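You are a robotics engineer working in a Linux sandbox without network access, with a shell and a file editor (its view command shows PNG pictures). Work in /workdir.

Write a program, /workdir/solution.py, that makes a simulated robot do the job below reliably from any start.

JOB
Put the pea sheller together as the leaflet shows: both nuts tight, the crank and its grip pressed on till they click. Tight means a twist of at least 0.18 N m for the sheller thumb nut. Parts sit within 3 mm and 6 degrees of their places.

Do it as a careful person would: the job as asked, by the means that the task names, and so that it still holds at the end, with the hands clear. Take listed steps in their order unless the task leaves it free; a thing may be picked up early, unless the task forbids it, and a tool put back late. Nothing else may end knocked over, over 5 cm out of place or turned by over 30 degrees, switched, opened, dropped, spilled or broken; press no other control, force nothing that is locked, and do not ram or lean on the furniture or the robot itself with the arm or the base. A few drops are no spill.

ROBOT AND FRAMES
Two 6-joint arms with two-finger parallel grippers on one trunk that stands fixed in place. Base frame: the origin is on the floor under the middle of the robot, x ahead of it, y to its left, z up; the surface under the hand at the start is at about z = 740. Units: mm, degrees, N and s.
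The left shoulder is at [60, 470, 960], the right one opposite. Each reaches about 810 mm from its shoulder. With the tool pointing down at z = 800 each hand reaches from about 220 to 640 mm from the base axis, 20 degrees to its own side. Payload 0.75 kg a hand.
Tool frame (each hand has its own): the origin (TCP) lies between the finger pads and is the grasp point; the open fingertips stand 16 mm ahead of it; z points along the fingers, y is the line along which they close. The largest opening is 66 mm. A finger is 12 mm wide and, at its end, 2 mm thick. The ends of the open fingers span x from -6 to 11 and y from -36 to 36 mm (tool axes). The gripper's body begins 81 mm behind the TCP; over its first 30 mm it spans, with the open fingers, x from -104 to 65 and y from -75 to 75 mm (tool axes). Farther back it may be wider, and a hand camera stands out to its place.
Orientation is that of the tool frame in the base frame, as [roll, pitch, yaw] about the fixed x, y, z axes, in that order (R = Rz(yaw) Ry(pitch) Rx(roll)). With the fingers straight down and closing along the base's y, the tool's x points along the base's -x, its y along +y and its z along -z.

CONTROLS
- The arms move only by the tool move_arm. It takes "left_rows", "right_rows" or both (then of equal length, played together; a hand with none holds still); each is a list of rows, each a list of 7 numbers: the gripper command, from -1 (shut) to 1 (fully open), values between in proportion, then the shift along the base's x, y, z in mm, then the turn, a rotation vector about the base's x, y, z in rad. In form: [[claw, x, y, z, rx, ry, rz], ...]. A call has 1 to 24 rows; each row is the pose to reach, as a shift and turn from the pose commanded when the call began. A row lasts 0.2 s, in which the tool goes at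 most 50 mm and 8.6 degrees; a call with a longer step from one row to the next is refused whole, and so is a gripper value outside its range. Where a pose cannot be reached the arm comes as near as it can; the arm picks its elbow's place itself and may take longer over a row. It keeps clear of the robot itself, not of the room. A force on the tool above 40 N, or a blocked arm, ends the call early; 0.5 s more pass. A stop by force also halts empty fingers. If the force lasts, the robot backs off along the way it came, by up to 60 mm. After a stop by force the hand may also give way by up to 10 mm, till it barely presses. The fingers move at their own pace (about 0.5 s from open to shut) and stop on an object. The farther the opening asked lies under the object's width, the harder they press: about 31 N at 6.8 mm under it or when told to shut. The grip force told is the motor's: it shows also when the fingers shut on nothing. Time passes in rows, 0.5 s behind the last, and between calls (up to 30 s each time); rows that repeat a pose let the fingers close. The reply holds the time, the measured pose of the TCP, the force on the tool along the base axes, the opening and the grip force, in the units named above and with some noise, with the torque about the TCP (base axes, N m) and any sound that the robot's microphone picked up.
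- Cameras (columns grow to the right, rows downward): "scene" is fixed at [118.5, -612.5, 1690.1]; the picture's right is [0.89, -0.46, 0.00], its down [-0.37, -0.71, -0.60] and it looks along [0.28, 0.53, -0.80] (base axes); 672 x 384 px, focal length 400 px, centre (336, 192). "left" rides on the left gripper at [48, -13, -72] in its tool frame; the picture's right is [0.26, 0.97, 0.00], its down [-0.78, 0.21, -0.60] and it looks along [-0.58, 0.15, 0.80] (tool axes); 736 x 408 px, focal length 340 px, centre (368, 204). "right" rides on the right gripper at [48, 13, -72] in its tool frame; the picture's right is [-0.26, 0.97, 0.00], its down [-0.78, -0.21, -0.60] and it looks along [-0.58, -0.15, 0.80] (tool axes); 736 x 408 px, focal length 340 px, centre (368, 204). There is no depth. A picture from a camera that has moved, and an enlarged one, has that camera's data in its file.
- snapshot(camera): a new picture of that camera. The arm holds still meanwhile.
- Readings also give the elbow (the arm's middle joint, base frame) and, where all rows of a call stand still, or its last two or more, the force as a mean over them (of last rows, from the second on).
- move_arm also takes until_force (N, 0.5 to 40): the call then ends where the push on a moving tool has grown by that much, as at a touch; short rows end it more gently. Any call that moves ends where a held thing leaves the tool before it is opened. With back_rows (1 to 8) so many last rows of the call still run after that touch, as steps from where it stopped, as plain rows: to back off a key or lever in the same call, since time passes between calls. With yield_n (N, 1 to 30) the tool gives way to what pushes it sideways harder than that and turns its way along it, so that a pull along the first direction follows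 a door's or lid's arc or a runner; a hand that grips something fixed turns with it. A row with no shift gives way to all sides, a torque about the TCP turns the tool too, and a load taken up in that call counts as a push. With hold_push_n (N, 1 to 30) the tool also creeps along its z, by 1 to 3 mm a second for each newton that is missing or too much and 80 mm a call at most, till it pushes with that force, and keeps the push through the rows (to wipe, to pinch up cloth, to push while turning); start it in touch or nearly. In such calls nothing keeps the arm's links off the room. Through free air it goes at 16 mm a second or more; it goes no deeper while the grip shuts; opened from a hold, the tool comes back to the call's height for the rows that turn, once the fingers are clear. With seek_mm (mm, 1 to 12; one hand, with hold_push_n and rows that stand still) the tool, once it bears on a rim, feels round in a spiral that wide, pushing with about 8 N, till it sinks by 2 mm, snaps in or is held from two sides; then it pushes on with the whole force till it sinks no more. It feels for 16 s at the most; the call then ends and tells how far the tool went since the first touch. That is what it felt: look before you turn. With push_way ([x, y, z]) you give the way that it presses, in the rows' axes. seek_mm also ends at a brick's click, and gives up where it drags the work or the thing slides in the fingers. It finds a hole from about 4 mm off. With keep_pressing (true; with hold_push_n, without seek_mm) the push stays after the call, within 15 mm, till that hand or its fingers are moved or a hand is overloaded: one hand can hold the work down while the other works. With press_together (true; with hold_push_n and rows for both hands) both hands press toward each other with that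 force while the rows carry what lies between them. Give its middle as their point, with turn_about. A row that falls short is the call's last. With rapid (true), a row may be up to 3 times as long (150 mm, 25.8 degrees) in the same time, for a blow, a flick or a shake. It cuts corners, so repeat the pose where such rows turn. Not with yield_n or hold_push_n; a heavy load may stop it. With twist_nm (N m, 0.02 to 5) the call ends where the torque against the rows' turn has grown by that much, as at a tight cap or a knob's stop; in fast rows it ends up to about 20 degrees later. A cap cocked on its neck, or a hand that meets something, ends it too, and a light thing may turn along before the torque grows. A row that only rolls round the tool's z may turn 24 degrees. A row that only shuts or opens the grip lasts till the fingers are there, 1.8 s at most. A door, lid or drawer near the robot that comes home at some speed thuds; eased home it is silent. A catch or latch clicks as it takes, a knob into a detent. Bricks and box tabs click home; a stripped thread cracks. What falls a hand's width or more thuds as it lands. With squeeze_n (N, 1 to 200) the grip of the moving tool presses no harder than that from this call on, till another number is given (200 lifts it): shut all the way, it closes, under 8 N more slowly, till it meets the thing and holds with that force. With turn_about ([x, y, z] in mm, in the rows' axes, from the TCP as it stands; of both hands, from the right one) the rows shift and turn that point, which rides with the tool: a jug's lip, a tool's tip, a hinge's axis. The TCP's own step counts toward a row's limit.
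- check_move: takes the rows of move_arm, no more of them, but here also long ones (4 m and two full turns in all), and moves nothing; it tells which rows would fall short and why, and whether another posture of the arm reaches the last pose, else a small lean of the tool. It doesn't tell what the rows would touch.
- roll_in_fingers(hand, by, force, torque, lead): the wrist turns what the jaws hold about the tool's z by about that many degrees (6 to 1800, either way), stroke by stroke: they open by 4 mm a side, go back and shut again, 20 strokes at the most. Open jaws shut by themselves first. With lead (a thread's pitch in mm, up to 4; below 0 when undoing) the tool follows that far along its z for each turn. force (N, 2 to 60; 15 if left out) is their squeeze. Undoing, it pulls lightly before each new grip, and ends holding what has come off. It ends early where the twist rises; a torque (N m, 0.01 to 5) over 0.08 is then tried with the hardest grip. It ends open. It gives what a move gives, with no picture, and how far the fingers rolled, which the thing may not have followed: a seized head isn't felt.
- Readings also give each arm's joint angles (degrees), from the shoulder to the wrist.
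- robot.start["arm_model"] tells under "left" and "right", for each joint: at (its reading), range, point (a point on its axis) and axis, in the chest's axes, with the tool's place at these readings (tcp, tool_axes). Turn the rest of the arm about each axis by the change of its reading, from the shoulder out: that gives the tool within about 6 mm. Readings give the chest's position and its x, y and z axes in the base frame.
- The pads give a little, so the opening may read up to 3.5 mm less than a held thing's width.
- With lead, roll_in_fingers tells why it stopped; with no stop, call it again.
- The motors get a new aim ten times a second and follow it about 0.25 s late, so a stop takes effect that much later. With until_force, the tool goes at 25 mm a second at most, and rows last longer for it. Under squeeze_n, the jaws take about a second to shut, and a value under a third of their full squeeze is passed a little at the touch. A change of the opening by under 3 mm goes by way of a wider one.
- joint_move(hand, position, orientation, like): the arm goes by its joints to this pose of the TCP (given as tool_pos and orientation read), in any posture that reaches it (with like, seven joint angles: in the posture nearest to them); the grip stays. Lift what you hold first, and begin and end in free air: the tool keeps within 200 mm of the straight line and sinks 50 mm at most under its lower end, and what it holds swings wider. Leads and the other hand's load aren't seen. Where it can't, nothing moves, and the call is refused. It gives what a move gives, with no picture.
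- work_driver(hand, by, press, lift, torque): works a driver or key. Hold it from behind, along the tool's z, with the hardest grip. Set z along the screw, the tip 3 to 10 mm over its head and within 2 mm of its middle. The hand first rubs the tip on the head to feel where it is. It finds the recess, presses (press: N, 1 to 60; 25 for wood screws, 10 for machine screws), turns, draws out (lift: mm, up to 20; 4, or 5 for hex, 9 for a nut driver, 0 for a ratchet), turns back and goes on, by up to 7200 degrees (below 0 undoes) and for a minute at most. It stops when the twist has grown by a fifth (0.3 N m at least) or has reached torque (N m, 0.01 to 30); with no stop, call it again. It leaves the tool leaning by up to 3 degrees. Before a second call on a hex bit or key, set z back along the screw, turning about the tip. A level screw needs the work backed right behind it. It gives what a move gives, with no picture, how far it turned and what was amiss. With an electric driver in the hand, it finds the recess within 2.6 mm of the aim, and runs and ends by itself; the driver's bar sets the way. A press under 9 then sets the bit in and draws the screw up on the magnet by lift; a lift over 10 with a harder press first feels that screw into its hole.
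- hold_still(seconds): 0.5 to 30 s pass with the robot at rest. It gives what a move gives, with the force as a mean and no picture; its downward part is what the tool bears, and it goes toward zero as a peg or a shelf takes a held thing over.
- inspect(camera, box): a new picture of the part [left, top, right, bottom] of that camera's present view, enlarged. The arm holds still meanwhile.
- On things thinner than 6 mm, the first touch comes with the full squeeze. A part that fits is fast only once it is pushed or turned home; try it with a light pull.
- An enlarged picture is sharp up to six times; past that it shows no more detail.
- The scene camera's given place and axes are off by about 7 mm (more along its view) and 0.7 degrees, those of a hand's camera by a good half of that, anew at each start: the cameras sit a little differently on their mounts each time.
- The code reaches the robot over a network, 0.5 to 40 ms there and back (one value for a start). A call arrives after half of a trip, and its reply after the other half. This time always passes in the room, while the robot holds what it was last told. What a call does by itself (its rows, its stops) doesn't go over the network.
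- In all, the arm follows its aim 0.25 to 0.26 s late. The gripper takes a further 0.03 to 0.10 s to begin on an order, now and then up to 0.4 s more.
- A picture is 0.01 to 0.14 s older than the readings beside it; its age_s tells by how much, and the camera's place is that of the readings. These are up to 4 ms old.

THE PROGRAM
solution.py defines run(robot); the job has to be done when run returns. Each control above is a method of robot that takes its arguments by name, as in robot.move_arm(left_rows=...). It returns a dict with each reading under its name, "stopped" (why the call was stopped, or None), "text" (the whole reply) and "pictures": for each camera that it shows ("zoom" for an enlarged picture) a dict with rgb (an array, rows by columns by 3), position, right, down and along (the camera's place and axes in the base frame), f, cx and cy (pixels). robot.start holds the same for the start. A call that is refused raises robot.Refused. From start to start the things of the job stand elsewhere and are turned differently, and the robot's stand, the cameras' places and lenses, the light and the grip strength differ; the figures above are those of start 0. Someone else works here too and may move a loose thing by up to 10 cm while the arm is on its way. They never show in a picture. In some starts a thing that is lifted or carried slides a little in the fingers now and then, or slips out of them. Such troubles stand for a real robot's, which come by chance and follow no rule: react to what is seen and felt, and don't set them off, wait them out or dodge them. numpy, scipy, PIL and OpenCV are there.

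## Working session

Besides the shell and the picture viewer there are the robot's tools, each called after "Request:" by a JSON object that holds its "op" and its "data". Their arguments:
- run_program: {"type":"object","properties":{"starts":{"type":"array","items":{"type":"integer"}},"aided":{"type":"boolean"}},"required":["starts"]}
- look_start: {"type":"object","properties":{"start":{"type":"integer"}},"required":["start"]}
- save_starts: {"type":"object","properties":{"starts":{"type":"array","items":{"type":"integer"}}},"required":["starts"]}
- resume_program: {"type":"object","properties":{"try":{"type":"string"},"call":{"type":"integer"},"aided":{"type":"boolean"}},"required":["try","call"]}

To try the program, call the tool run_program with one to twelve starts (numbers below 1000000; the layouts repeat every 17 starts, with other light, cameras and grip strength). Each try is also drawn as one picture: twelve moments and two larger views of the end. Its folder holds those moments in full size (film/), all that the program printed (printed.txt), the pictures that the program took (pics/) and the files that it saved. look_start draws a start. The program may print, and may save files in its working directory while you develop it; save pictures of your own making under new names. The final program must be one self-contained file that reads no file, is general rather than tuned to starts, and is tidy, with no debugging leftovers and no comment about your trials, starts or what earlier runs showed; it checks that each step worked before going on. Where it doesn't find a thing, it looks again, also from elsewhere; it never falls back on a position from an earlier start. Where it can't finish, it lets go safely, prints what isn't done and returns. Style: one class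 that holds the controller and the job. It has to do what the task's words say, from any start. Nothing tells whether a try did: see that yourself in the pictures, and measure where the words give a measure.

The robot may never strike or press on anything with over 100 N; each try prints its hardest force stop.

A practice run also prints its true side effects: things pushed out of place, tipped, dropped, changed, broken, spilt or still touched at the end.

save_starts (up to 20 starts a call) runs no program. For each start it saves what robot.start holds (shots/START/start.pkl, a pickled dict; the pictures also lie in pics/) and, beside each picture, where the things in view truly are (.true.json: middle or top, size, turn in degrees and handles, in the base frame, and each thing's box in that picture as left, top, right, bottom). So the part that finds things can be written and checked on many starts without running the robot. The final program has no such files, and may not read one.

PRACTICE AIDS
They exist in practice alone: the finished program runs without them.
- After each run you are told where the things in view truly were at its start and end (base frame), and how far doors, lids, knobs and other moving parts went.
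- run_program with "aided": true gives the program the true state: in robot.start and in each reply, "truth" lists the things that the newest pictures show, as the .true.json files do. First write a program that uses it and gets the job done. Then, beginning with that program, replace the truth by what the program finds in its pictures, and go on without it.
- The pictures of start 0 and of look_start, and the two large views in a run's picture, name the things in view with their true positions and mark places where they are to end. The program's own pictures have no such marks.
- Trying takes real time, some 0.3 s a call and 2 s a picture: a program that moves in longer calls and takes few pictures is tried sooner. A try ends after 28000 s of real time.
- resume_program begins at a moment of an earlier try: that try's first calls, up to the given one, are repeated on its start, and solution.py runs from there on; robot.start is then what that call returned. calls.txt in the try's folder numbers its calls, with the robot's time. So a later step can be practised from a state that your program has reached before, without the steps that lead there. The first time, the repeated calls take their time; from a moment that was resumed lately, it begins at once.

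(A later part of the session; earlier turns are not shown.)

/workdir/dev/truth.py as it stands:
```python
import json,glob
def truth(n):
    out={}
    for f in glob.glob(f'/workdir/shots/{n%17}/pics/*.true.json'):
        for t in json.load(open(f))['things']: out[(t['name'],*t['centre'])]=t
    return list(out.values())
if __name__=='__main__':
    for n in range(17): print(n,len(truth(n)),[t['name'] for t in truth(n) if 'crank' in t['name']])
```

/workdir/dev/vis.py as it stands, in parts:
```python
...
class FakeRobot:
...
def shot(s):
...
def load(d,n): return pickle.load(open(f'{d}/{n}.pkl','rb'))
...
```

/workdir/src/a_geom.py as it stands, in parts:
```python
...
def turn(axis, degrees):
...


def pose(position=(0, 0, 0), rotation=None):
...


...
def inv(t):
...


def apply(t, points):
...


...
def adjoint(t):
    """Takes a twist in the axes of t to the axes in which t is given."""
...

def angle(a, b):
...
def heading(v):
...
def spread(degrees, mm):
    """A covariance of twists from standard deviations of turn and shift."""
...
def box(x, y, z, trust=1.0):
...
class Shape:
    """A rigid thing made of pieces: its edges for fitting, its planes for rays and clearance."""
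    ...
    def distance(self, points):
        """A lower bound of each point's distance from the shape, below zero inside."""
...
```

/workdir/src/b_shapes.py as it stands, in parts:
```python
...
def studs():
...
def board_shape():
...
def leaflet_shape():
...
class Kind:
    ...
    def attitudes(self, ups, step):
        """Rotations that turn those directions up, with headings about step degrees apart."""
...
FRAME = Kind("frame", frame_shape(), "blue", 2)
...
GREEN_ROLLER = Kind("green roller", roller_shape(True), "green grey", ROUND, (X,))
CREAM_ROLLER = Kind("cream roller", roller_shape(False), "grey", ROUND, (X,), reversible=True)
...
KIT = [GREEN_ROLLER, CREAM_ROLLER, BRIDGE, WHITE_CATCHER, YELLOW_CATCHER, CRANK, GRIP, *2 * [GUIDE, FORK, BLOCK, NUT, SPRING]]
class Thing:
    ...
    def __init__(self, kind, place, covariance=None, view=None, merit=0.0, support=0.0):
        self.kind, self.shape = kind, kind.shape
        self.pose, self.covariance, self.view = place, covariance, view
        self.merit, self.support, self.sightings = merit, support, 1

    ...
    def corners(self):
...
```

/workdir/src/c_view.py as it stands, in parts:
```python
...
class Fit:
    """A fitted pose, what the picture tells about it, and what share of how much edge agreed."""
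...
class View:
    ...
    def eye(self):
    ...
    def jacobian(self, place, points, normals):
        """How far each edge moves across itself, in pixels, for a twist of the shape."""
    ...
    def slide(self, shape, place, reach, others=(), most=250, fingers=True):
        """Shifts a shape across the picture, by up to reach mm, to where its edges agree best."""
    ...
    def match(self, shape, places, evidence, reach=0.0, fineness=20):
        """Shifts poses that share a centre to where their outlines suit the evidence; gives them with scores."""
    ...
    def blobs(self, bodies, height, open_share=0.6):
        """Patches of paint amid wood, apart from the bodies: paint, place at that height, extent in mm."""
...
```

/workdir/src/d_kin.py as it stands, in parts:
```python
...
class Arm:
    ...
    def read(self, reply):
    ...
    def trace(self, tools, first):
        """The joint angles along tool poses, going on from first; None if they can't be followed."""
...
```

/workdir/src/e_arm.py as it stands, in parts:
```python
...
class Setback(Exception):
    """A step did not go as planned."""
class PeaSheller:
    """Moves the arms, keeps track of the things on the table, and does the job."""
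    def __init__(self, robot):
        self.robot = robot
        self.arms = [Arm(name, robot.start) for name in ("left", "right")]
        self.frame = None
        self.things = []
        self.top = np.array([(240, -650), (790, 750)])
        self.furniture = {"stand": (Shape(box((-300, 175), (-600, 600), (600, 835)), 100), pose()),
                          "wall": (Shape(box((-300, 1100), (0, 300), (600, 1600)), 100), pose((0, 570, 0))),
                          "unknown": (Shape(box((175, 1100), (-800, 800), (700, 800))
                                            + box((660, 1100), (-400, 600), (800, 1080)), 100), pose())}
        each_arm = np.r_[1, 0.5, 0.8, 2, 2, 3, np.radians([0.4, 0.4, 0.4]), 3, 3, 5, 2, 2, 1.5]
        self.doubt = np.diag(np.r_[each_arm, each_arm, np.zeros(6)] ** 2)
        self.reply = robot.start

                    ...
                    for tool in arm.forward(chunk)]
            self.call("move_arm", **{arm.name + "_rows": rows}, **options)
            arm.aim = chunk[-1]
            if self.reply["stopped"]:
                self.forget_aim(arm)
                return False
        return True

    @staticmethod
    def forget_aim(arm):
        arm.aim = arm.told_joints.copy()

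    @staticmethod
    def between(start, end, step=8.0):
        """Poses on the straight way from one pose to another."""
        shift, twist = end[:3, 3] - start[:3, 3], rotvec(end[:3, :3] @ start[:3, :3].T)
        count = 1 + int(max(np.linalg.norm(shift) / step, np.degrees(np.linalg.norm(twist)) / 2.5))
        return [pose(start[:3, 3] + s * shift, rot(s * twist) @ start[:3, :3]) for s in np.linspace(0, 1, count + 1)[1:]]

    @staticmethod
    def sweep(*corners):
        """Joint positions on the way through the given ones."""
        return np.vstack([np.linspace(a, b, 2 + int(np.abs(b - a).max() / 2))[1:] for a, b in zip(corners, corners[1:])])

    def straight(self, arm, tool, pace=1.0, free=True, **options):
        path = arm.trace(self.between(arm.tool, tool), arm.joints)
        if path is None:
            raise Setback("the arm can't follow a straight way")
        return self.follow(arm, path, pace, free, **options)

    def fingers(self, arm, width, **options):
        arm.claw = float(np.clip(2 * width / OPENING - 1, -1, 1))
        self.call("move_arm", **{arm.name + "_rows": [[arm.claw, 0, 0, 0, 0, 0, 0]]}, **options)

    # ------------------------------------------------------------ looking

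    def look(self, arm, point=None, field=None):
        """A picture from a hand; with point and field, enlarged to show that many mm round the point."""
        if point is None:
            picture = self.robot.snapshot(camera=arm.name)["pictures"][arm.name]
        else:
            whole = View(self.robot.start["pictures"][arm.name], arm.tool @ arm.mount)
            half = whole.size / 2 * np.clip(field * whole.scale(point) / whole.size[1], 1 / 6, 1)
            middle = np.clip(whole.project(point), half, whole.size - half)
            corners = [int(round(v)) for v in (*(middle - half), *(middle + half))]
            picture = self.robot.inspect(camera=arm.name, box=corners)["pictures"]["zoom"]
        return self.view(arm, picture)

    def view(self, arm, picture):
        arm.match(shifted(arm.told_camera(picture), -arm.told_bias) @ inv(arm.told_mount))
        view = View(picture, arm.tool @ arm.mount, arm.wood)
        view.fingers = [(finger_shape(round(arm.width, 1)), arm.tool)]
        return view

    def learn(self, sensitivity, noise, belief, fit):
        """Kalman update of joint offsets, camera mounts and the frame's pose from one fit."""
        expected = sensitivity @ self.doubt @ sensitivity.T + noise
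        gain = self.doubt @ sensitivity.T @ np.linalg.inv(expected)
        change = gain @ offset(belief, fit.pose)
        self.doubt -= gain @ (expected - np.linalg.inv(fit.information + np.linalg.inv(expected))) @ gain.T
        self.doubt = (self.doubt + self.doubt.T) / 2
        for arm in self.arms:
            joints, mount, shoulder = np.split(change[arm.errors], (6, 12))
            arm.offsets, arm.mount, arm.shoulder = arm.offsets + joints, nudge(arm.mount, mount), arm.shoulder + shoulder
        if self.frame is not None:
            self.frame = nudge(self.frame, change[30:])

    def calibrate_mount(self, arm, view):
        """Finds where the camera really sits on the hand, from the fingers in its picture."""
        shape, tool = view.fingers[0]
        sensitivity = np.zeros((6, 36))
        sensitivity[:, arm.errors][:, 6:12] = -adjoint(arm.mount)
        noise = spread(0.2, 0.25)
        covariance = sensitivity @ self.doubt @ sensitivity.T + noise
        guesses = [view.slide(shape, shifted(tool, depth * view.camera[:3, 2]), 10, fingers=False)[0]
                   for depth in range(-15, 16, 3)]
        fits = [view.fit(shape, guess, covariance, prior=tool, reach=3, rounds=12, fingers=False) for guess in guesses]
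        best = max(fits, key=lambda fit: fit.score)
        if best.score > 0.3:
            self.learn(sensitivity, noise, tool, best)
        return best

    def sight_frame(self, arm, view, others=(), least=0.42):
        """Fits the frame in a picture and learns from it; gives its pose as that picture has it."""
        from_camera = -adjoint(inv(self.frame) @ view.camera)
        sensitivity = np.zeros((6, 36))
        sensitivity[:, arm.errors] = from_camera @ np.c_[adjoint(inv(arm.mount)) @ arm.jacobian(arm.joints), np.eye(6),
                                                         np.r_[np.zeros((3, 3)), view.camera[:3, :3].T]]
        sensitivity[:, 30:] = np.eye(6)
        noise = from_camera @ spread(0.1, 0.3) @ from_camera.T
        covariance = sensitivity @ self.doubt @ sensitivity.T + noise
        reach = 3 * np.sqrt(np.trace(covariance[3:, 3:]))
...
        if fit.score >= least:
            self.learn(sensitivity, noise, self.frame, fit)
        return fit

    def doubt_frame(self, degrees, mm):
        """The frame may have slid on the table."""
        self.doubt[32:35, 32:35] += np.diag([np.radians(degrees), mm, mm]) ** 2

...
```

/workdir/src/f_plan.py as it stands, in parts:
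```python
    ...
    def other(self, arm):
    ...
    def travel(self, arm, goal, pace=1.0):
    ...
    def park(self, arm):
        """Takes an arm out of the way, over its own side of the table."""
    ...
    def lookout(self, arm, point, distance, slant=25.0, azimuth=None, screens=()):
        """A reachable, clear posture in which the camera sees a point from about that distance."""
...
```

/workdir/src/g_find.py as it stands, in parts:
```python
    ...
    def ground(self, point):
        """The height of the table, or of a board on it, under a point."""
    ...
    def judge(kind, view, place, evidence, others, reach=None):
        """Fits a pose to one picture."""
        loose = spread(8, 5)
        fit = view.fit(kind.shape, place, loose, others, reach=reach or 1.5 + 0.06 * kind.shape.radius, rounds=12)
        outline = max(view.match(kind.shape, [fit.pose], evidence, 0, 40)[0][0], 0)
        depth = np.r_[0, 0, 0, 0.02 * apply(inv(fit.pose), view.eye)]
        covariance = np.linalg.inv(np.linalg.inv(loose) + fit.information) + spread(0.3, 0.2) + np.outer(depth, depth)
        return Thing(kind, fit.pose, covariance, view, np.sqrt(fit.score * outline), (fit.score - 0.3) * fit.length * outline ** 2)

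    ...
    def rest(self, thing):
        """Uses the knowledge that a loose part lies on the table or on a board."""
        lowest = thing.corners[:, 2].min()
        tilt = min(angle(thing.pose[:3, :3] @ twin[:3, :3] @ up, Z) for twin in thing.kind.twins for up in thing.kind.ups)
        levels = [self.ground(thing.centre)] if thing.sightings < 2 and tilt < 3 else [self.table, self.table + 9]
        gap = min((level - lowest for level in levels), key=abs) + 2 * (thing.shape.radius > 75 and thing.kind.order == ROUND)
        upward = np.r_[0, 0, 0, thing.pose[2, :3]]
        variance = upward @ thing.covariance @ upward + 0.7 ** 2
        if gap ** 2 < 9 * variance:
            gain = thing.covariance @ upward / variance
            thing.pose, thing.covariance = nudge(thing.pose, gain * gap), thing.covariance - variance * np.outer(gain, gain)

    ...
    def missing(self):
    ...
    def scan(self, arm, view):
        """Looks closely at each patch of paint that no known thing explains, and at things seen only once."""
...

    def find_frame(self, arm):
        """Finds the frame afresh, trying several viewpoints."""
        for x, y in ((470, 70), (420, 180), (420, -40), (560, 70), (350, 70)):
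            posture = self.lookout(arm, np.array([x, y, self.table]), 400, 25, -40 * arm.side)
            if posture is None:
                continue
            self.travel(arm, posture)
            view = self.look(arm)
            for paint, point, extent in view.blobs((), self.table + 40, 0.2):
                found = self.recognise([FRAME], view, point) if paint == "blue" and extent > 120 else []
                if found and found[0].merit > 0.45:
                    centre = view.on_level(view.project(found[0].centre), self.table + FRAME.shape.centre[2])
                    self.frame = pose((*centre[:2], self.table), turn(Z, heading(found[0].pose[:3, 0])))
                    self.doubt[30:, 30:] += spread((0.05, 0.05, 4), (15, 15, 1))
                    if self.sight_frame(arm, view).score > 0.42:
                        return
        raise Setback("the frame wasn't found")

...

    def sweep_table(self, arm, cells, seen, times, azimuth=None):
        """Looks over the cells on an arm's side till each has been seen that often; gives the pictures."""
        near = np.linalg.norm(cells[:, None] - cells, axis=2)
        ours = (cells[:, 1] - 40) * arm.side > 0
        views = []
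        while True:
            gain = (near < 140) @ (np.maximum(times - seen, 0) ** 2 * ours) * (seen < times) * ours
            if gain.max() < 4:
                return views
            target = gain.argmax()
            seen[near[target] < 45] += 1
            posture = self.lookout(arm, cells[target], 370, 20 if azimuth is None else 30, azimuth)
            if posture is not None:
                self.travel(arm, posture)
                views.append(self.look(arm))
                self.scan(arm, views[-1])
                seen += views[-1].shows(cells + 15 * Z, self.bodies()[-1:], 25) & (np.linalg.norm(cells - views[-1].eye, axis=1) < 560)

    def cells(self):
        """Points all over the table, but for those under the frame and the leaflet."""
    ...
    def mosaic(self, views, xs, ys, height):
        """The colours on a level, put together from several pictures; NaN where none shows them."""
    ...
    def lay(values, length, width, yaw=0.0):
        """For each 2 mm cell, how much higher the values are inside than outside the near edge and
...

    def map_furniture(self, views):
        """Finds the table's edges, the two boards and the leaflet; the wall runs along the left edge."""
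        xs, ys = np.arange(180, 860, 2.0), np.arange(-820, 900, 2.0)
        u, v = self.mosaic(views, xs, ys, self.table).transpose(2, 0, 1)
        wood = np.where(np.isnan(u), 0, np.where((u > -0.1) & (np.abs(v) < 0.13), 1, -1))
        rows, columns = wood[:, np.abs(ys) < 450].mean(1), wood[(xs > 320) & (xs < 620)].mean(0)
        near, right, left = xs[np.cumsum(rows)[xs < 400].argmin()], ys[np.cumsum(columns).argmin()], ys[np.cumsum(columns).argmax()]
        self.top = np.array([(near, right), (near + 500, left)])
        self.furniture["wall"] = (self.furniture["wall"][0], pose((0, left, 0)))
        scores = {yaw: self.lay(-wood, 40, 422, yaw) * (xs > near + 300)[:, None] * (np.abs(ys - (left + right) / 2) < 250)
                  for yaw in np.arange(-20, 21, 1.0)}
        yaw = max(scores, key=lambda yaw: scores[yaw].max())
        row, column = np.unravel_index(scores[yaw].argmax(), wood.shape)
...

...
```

View /workdir/v/a.png

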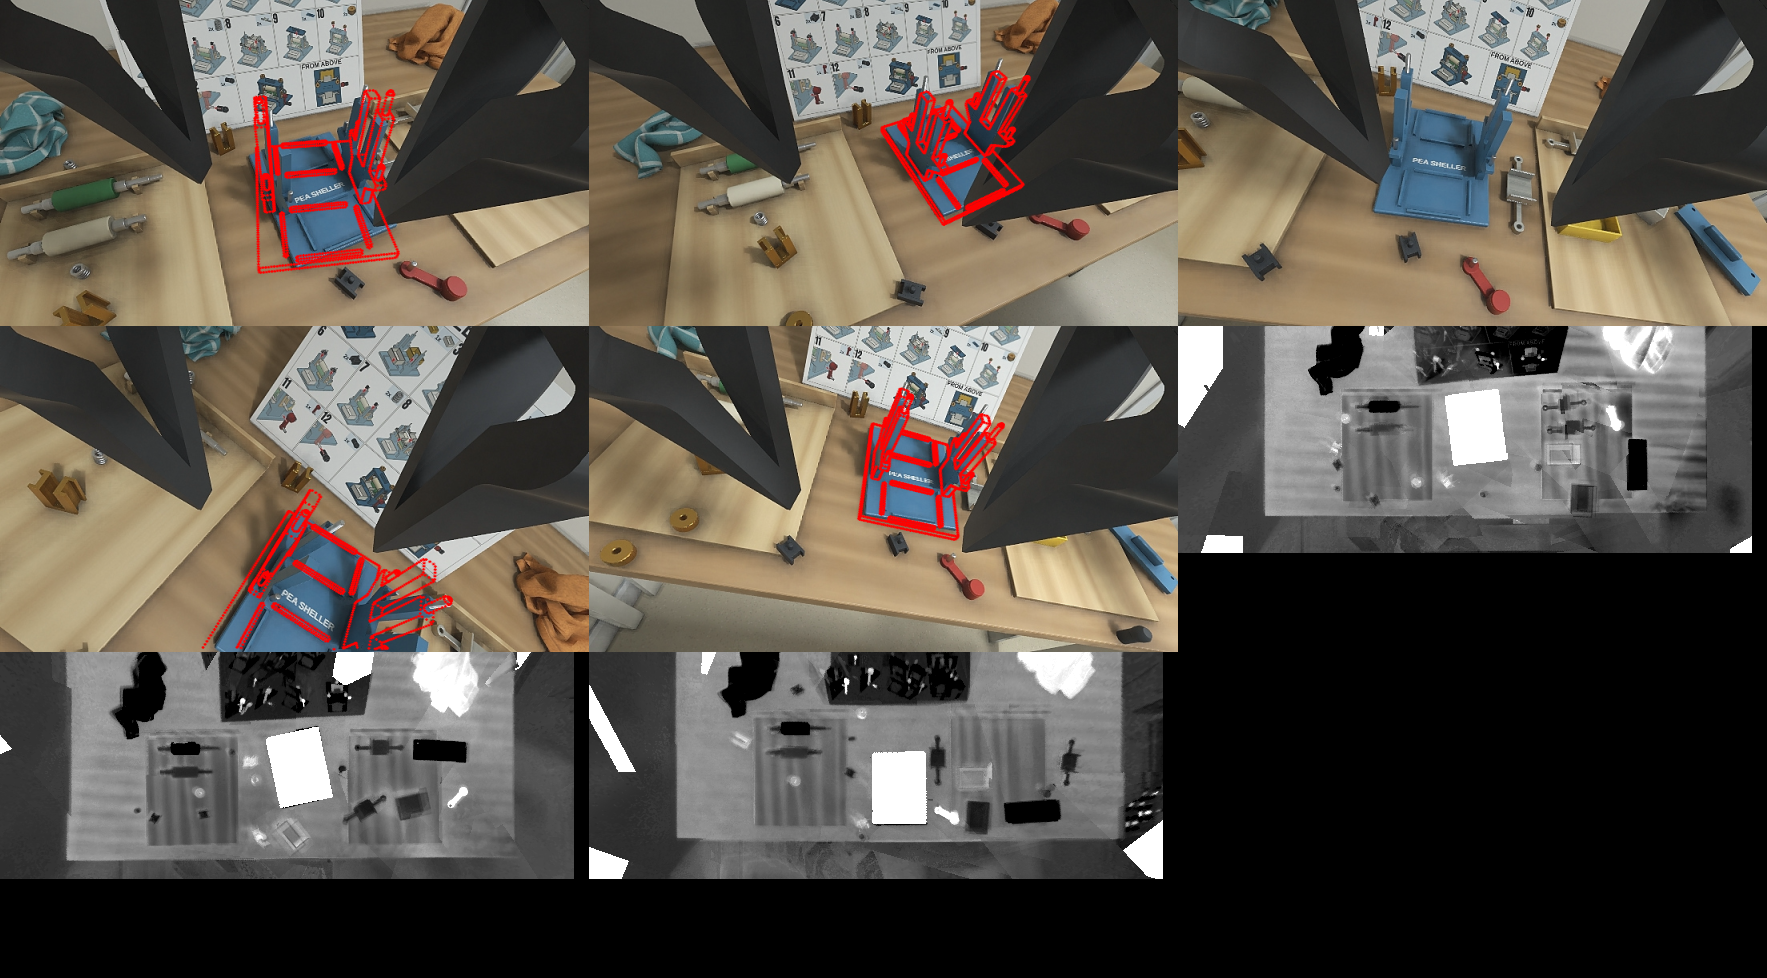

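```bash
cd /workdir && mkdir -p bak && cp -r src bak/src_1920 && python3 - <<'E'
p='/workdir/src/e_arm.py'; s=open(p).read()
a=s.index('    def sight_frame('); b=s.index('    def doubt_frame(')
s=s[:a]+'''    def sight_frame(self, arm, view, others=(), guess=None):
        """Fits the frame in a picture and learns from it; tells whether it was where it should be."""
        from_camera = -adjoint(inv(self.frame) @ view.camera)
        sensitivity = np.zeros((6, 36))
        sensitivity[:, arm.errors] = from_camera @ np.c_[adjoint(inv(arm.mount)) @ arm.jacobian(arm.joints), np.eye(6),
                                                         np.r_[np.zeros((3, 3)), view.camera[:3, :3].T]]
        sensitivity[:, 30:] = np.eye(6)
        noise = from_camera @ spread(0.1, 0.3) @ from_camera.T
        covariance = sensitivity @ self.doubt @ sensitivity.T + noise
        reach = 3 * np.sqrt(np.trace(covariance[3:, 3:])) if guess is None else 0
        if guess is None:
            guess = self.frame if reach < 3 else view.slide(FRAME.shape, self.frame, reach, others)[0]
        fit = view.fit(FRAME.shape, guess, covariance, others, self.frame, *((2.5, 9) if reach < 8 else (9, 18)))
        if fit.score > 0.42:
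            self.learn(sensitivity, noise, self.frame, fit)
        return fit.score > 0.42

'''+s[b:]
open(p,'w').write(s)
p='/workdir/src/g_find.py'; s=open(p).read()
a=s.index('    def find_frame('); b=s.index('    def sweep_table(')
s=s[:a]+'''    def spot_frame(self, view):
        """The pose of the frame as one picture has it, searched for with no knowledge of it; or None."""
        evidence, fits = view.evidence(FRAME.paints, ()), [Fit(None)]
        for paint, point, extent in view.blobs((), self.table + 70, 0.2):
            for depth in (0.9, 0.95, 1, 1.05, 1.1) if paint == "blue" and extent > 120 else ():
                centre = view.eye + depth * (point - view.eye)
                places = [pose(centre - r @ FRAME.shape.centre, r) for r in FRAME.attitudes([Z], 5)]
                for _, place in view.match(FRAME.shape, places, evidence, 70, 30)[:3]:
                    fits.append(view.fit(FRAME.shape, place, spread(5, 30), reach=12, rounds=21))
        best = max(fits, key=lambda fit: fit.score)
        return best.pose if best.score > 0.42 else None

    def find_frame(self, arm):
        """Finds the frame afresh, trying several viewpoints."""
        for x, y in ((470, 70), (420, 180), (420, -40), (560, 70), (350, 70)):
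            posture = self.lookout(arm, np.array([x, y, self.table]), 380, 25, -40 * arm.side)
            if posture is not None:
                self.travel(arm, posture)
                view = self.look(arm)
                seen = self.spot_frame(view)
                if seen is not None:
                    if self.frame is not None and seen[:3, 0] @ self.frame[:3, 0] < 0:
                        seen = seen @ FRAME.twins[1]
                    self.frame = pose((*seen[:2, 3], self.table), turn(Z, heading(seen[:3, 0])))
                    self.doubt_frame(5, 30)
                    if self.sight_frame(arm, view, guess=seen):
                        return
        raise Setback("the frame wasn't found")

    def study_frame(self, arm):
        """Calibrates an arm on the frame from several sides; tells how much better the studs fit than turned about."""
        shape, sightings, agreement = Shape(studs(), 1.0), 0, 0.0
        for azimuth, slant in ((-40, 30), (-100, 35), (30, 30), (170, 15), (-70, 20), (0, 20), (-140, 25), (-30, 45)):
            posture = self.lookout(arm, apply(self.frame, (0, 0, 60)), 290, slant, azimuth * arm.side)
            if posture is None or sightings == 4:
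                continue
            self.travel(arm, posture)
            view = self.look(arm)
            seen = self.spot_frame(view) if sightings == 0 else None
            if seen is not None and seen[:3, 0] @ self.frame[:3, 0] < 0:
                seen = seen @ FRAME.twins[1]
            if self.sight_frame(arm, view, guess=seen):
                sightings += 1
                if sightings > 2:
                    view = self.look(arm, apply(self.frame, (0, 0, 150)), 130)
                    scores = [view.fit(shape, self.frame @ twin, spread(0.3, 1)).score for twin in FRAME.twins]
                    agreement += scores[0] - scores[1]
        if sightings < 3:
            raise Setback("the %s camera didn't see the frame well" % arm.name)
        return agreement

'''+s[b:]
a=s.index('    def map_furniture(')
s=s[:a]+'''    @staticmethod
    def step(places, profile, low, high):
        """Where between low and high a profile rises most."""
        rise = np.convolve(profile, np.repeat([1.0, -1.0], 6), "same")
        return places[np.where((places > low) & (places < high), np.nan_to_num(rise), -9).argmax()] - 1

    def map_furniture(self, views):
        """Finds the two boards, the table's edges and the leaflet; a wall runs along the left edge."""
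        xs, ys = np.arange(150, 860, 2.0), np.arange(-850, 950, 2.0)
        u, v = self.mosaic(views, xs, ys, self.table + 9).transpose(2, 0, 1)
        pale = self.lay(np.where((np.abs(u) < 0.13) & (np.abs(v) < 0.13), -u, np.nan), 300, 270)
        boards = []
        for arm in self.arms:
            allowed = np.outer((xs > 260) & (xs < 420), np.abs(ys - self.frame[1, 3] - 300 * arm.side) < 160)
            row, column = np.unravel_index(np.where(allowed, pale, -1).argmax(), pale.shape)
            boards.append(np.array([xs[row] + 160, ys[column], self.table]))
            self.furniture[arm.name + " board"] = (board_shape(), pose(boards[-1]))
        middle = np.mean(boards, axis=0)
        u, v = self.mosaic(views, xs, ys, self.table).transpose(2, 0, 1)
        redness = np.ma.masked_invalid(np.clip(u, -0.2, 0.1))
        rows = redness[:, np.abs(ys - middle[1]) < 550].mean(1).filled(np.nan)
        columns = redness[np.abs(xs - middle[0]) < 160].mean(0).filled(np.nan)
        near = self.step(xs, rows, middle[0] - 280, middle[0] - 175)
        right = self.step(ys, columns, boards[1][1] - 520, boards[1][1] - 200)
        left = self.step(ys, -columns, boards[0][1] + 200, boards[0][1] + 520)
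        self.top = np.array([(near, right), (middle[0] + 300, left)])
        self.furniture["wall"] = (self.furniture["wall"][0], pose((0, left, 0)))
        allowed = np.outer(xs > middle[0] + 120, np.abs(ys - middle[1]) < 250)
        scores = {yaw: self.lay(-np.clip(v, -0.25, 0), 40, 422, yaw) * allowed for yaw in np.arange(-20, 21, 1.0)}
        yaw = max(scores, key=lambda yaw: scores[yaw].max())
        row, column = np.unravel_index(scores[yaw].argmax(), u.shape)
        self.furniture["leaflet"] = (leaflet_shape(), pose((xs[row], ys[column], self.table), turn(Z, yaw)))
        self.furniture["unknown"] = (Shape(box((middle[0] + 280, 1100), (-800, 800), (700, 810)), 100), pose())

    def weed(self):
        """Forgets what can't be a part: things off the table or in the leaflet, and the worst of too many."""
        shape, place = self.furniture["leaflet"]
        kept = []
        for thing in sorted(self.things, key=lambda thing: -thing.merit - 0.2 * thing.sightings - thing.placed):
            if (thing.placed or (thing.centre[:2] > self.top[0]).all() and (thing.centre[:2] < self.top[1]).all()
                    and shape.distance(apply(inv(place), [thing.centre]))[0] > 0
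                    and [other.kind for other in kept].count(thing.kind) < KIT.count(thing.kind)):
                kept.append(thing)
        self.things = kept

    def search(self):
        """Looks over the table, from a new side each round, till no part is missing."""
        cells = self.cells()
        for azimuth in (None, 60, -60, 150):
            seen = np.zeros(len(cells))
            for arm in self.arms:
                if self.missing():
                    self.park(self.other(arm))
                    self.sweep_table(arm, cells, seen, 1, azimuth, searching=True)

    def survey(self):
        """Calibrates both arms and finds the frame, the furniture and the parts."""
        left, right = self.arms
        for arm in self.arms:
            self.calibrate_mount(arm, self.view(arm, self.robot.start["pictures"][arm.name]))
        self.park(right)
        self.find_frame(left)
        agreement = self.study_frame(left)
        self.park(left)
        if agreement + self.study_frame(right) < 0:
            about = np.eye(36)
            about[30:, 30:] = adjoint(FRAME.twins[1])
            self.frame, self.doubt = self.frame @ FRAME.twins[1], about @ self.doubt @ about.T
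        cells = self.cells()
        middling = np.abs(cells[:, 1] - self.frame[1, 3])
        seen = 1.0 * (cells[:, 0] > 650) * (1 + (middling < 150)) + (middling > 520) + (cells[:, 0] < 280)
        views = self.sweep_table(right, cells, seen, 2)
        self.park(right)
        views += self.sweep_table(left, cells, seen, 2)
        self.map_furniture(views)
        self.weed()
        for thing in self.things:
            self.rest(thing)
        self.search()
        return views
'''
s=s.replace('''    def sweep_table(self, arm, cells, seen, times, azimuth=None):''','''    def sweep_table(self, arm, cells, seen, times, azimuth=None, searching=False):''')
s=s.replace('''            if gain.max() < 4:
''','''            if gain.max() < (2 if searching else 5) or searching and not self.missing():
''')
s=s.replace('''                self.scan(arm, views[-1])
''','''                self.scan(arm, views[-1])
                if searching:
                    self.weed()
''')
a=s.index('        lowest = thing.corners[:, 2].min()\n        tilt'); b=s.index('        upward = ')
s=s[:a]+'''        if "leaflet" not in self.furniture:
            return
        lowest = thing.corners[thing.corners[:, 2].argmin()]
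        tilt = min(angle(thing.pose[:3, :3] @ twin[:3, :3] @ up, Z) for twin in thing.kind.twins for up in thing.kind.ups)
        level = min(self.ground(thing.centre), self.ground(lowest) if tilt > 2.5 else np.inf)
        gap = level - lowest[2] + 2 * (thing.kind in (GREEN_ROLLER, CREAM_ROLLER))
'''+s[b:]
s=s.replace('loose = spread(8, 5)','loose = spread(8, 5 + 0.05 * kind.shape.radius)')
open(p,'w').write(s)
p='/workdir/src/b_shapes.py'; s=open(p).read()
s=s.replace('''self.merit, self.support, self.sightings = merit, support, 1''','''self.merit, self.support, self.sightings, self.placed = merit, support, 1, False''')
open(p,'w').write(s)
p='/workdir/src/e_arm.py'; s=open(p).read()
s=s.replace('''np.diag(np.r_[each_arm, each_arm, np.zeros(6)] ** 2)''','''np.diag(np.r_[each_arm, each_arm, 0.001, 0.001, 0, 0, 0, 1] ** 2)''')
open(p,'w').write(s)
E
cat > /tmp/a.py <<'E'
exec(open('/workdir/dev/vis.py').read())
d='runs/014_start9'; S=load(d,'shots'); j=PeaSheller(FakeRobot(9)); ims=[]
for s in S:
    v=shot(s); t0=time.time(); T=j.spot_frame(v); print(time.time()-t0,None if T is None else (T[:3,3],heading(T[:3,0]),angle(T[:3,2],Z),v.fit(FRAME.shape,T,spread(1,1)).score))
for n in (2,3,5,8,14):
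    d=f'runs/014_start{n}'; S=load(d,'shots'); st=load(d,'state'); j.frame=st['frame']; V=[shot(S[k]) for k in st['views']]
    j.map_furniture(V); print(n,j.top.ravel(),[(k[:5],v[1][:2,3].round().tolist(),round(heading(v[1][:3,0]))) for k,v in j.furniture.items() if 'board' in k or 'leaf' in k])
    print([a['offsets'] for a in st['arms']],[a['shoulder'] for a in st['arms']])
E
python3 /tmp/a.py
```

```text
1.7619178295135498 (array([509.09,  23.93, 736.69]), 95.814855732998, 5.607969088256913, 0.5861005280747246)
1.8127105236053467 (array([516.4 ,  22.51, 739.28]), 96.3309657680945, 5.7413331609210205, 0.6028734585029198)
3.4601073265075684 (array([503.56,  31.34, 727.24]), 95.7246649192228, 5.652902915155966, 0.5361867158906188)
1.8785521984100342 (array([516.57,  13.3 , 751.73]), 95.80087901099303, 6.2366833378452196, 0.621071309042768)
1.466132640838623 (array([506.34,  35.18, 723.17]), 96.10719845616543, 5.4060844476657675, 0.574663784274712)
2 [ 291. -681.  801.  641.] [('left ', [498.0, 274.0], 0), ('right', [504.0, -324.0], 0), ('leafl', [704.0, -32.0], 5)]
[array([-0.32,  0.16,  0.13,  2.93,  0.72,  0.36]), array([-0.4 ,  0.19, -0.27,  2.61, -1.18,  4.49])] [array([ 59.86, 469.92, 960.14]), array([  60.02, -470.19,  959.03])]
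3 [ 291. -591.  768.  743.] [('left ', [498.0, 376.0], 0), ('right', [438.0, -228.0], 0), ('leafl', [704.0, 118.0], -3)]
[array([-1.25,  0.56, -0.02,  4.91,  0.08,  1.09]), array([ 1.27,  0.23,  0.16, -4.05, -0.35,  0.46])] [array([ 59.65, 467.53, 960.77]), array([  59.97, -467.33,  959.88])]
5 [ 241. -641.  747.  691.] [('left ', [446.0, 324.0], 0), ('right', [448.0, -278.0], 0), ('leafl', [662.0, 20.0], 3)]
[array([ 0.45,  0.08,  0.19, -0.5 ,  1.15,  1.7 ]), array([-0.8 ,  0.17, -0.46,  2.36,  1.15, -2.83])] [array([ 60.17, 470.17, 959.98]), array([  60.33, -470.29,  960.13])]
8 [ 291. -699.  835.  639.] [('left ', [500.0, 266.0], 0), ('right', [570.0, -328.0], 0), ('leafl', [704.0, -26.0], 1)]
[array([ 0.24,  0.66, -0.7 ,  0.07, -0.29, -2.61]), array([ 0.53,  0.31, -0.57, -2.13, -0.72, -1.35])] [array([ 60.12, 470.46, 960.58]), array([  59.73, -470.18,  959.73])]
14 [ 287. -491.  797.  843.] [('left ', [498.0, 472.0], 0), ('right', [496.0, -128.0], 0), ('leafl', [710.0, 186.0], 7)]
[array([ 0.13,  0.03, -0.22, -1.  ,  0.83,  3.71]), array([-0.07,  0.23, -0.11,  0.16,  0.98, -0.89])] [array([ 60.24, 471.62, 959.91]), array([  60.21, -471.27,  960.19])]
```

```bash
cd /workdir && wc -l src/*.py dev/*.py && ls runs | tail -8
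```

```text
   229 src/a_geom.py
   200 src/b_shapes.py
   244 src/c_view.py
   137 src/d_kin.py
   194 src/e_arm.py
   118 src/f_plan.py
   294 src/g_find.py
    50 dev/bundle.py
    12 dev/crop.py
    26 dev/dbg.py
    28 dev/e1.py
    25 dev/e2.py
    51 dev/e3.py
    34 dev/e4.py
     7 dev/e5.py
    21 dev/kin.py
    64 dev/lib0.py
    11 dev/mont.py
    16 dev/r5.py
    70 dev/shapes_p.py
    16 dev/t1.py
    26 dev/t10.py
    15 dev/t11.py
    21 dev/t2.py
    28 dev/t3.py
    10 dev/t4.py
    32 dev/t5.py
    41 dev/t6.py
    10 dev/t7.py
    16 dev/t8.py
    22 dev/t9.py
     8 dev/truth.py
    33 dev/vis.py
  2109 total
013_start14
013_start8
014_start14
014_start2
014_start3
014_start5
014_start8
014_start9
```

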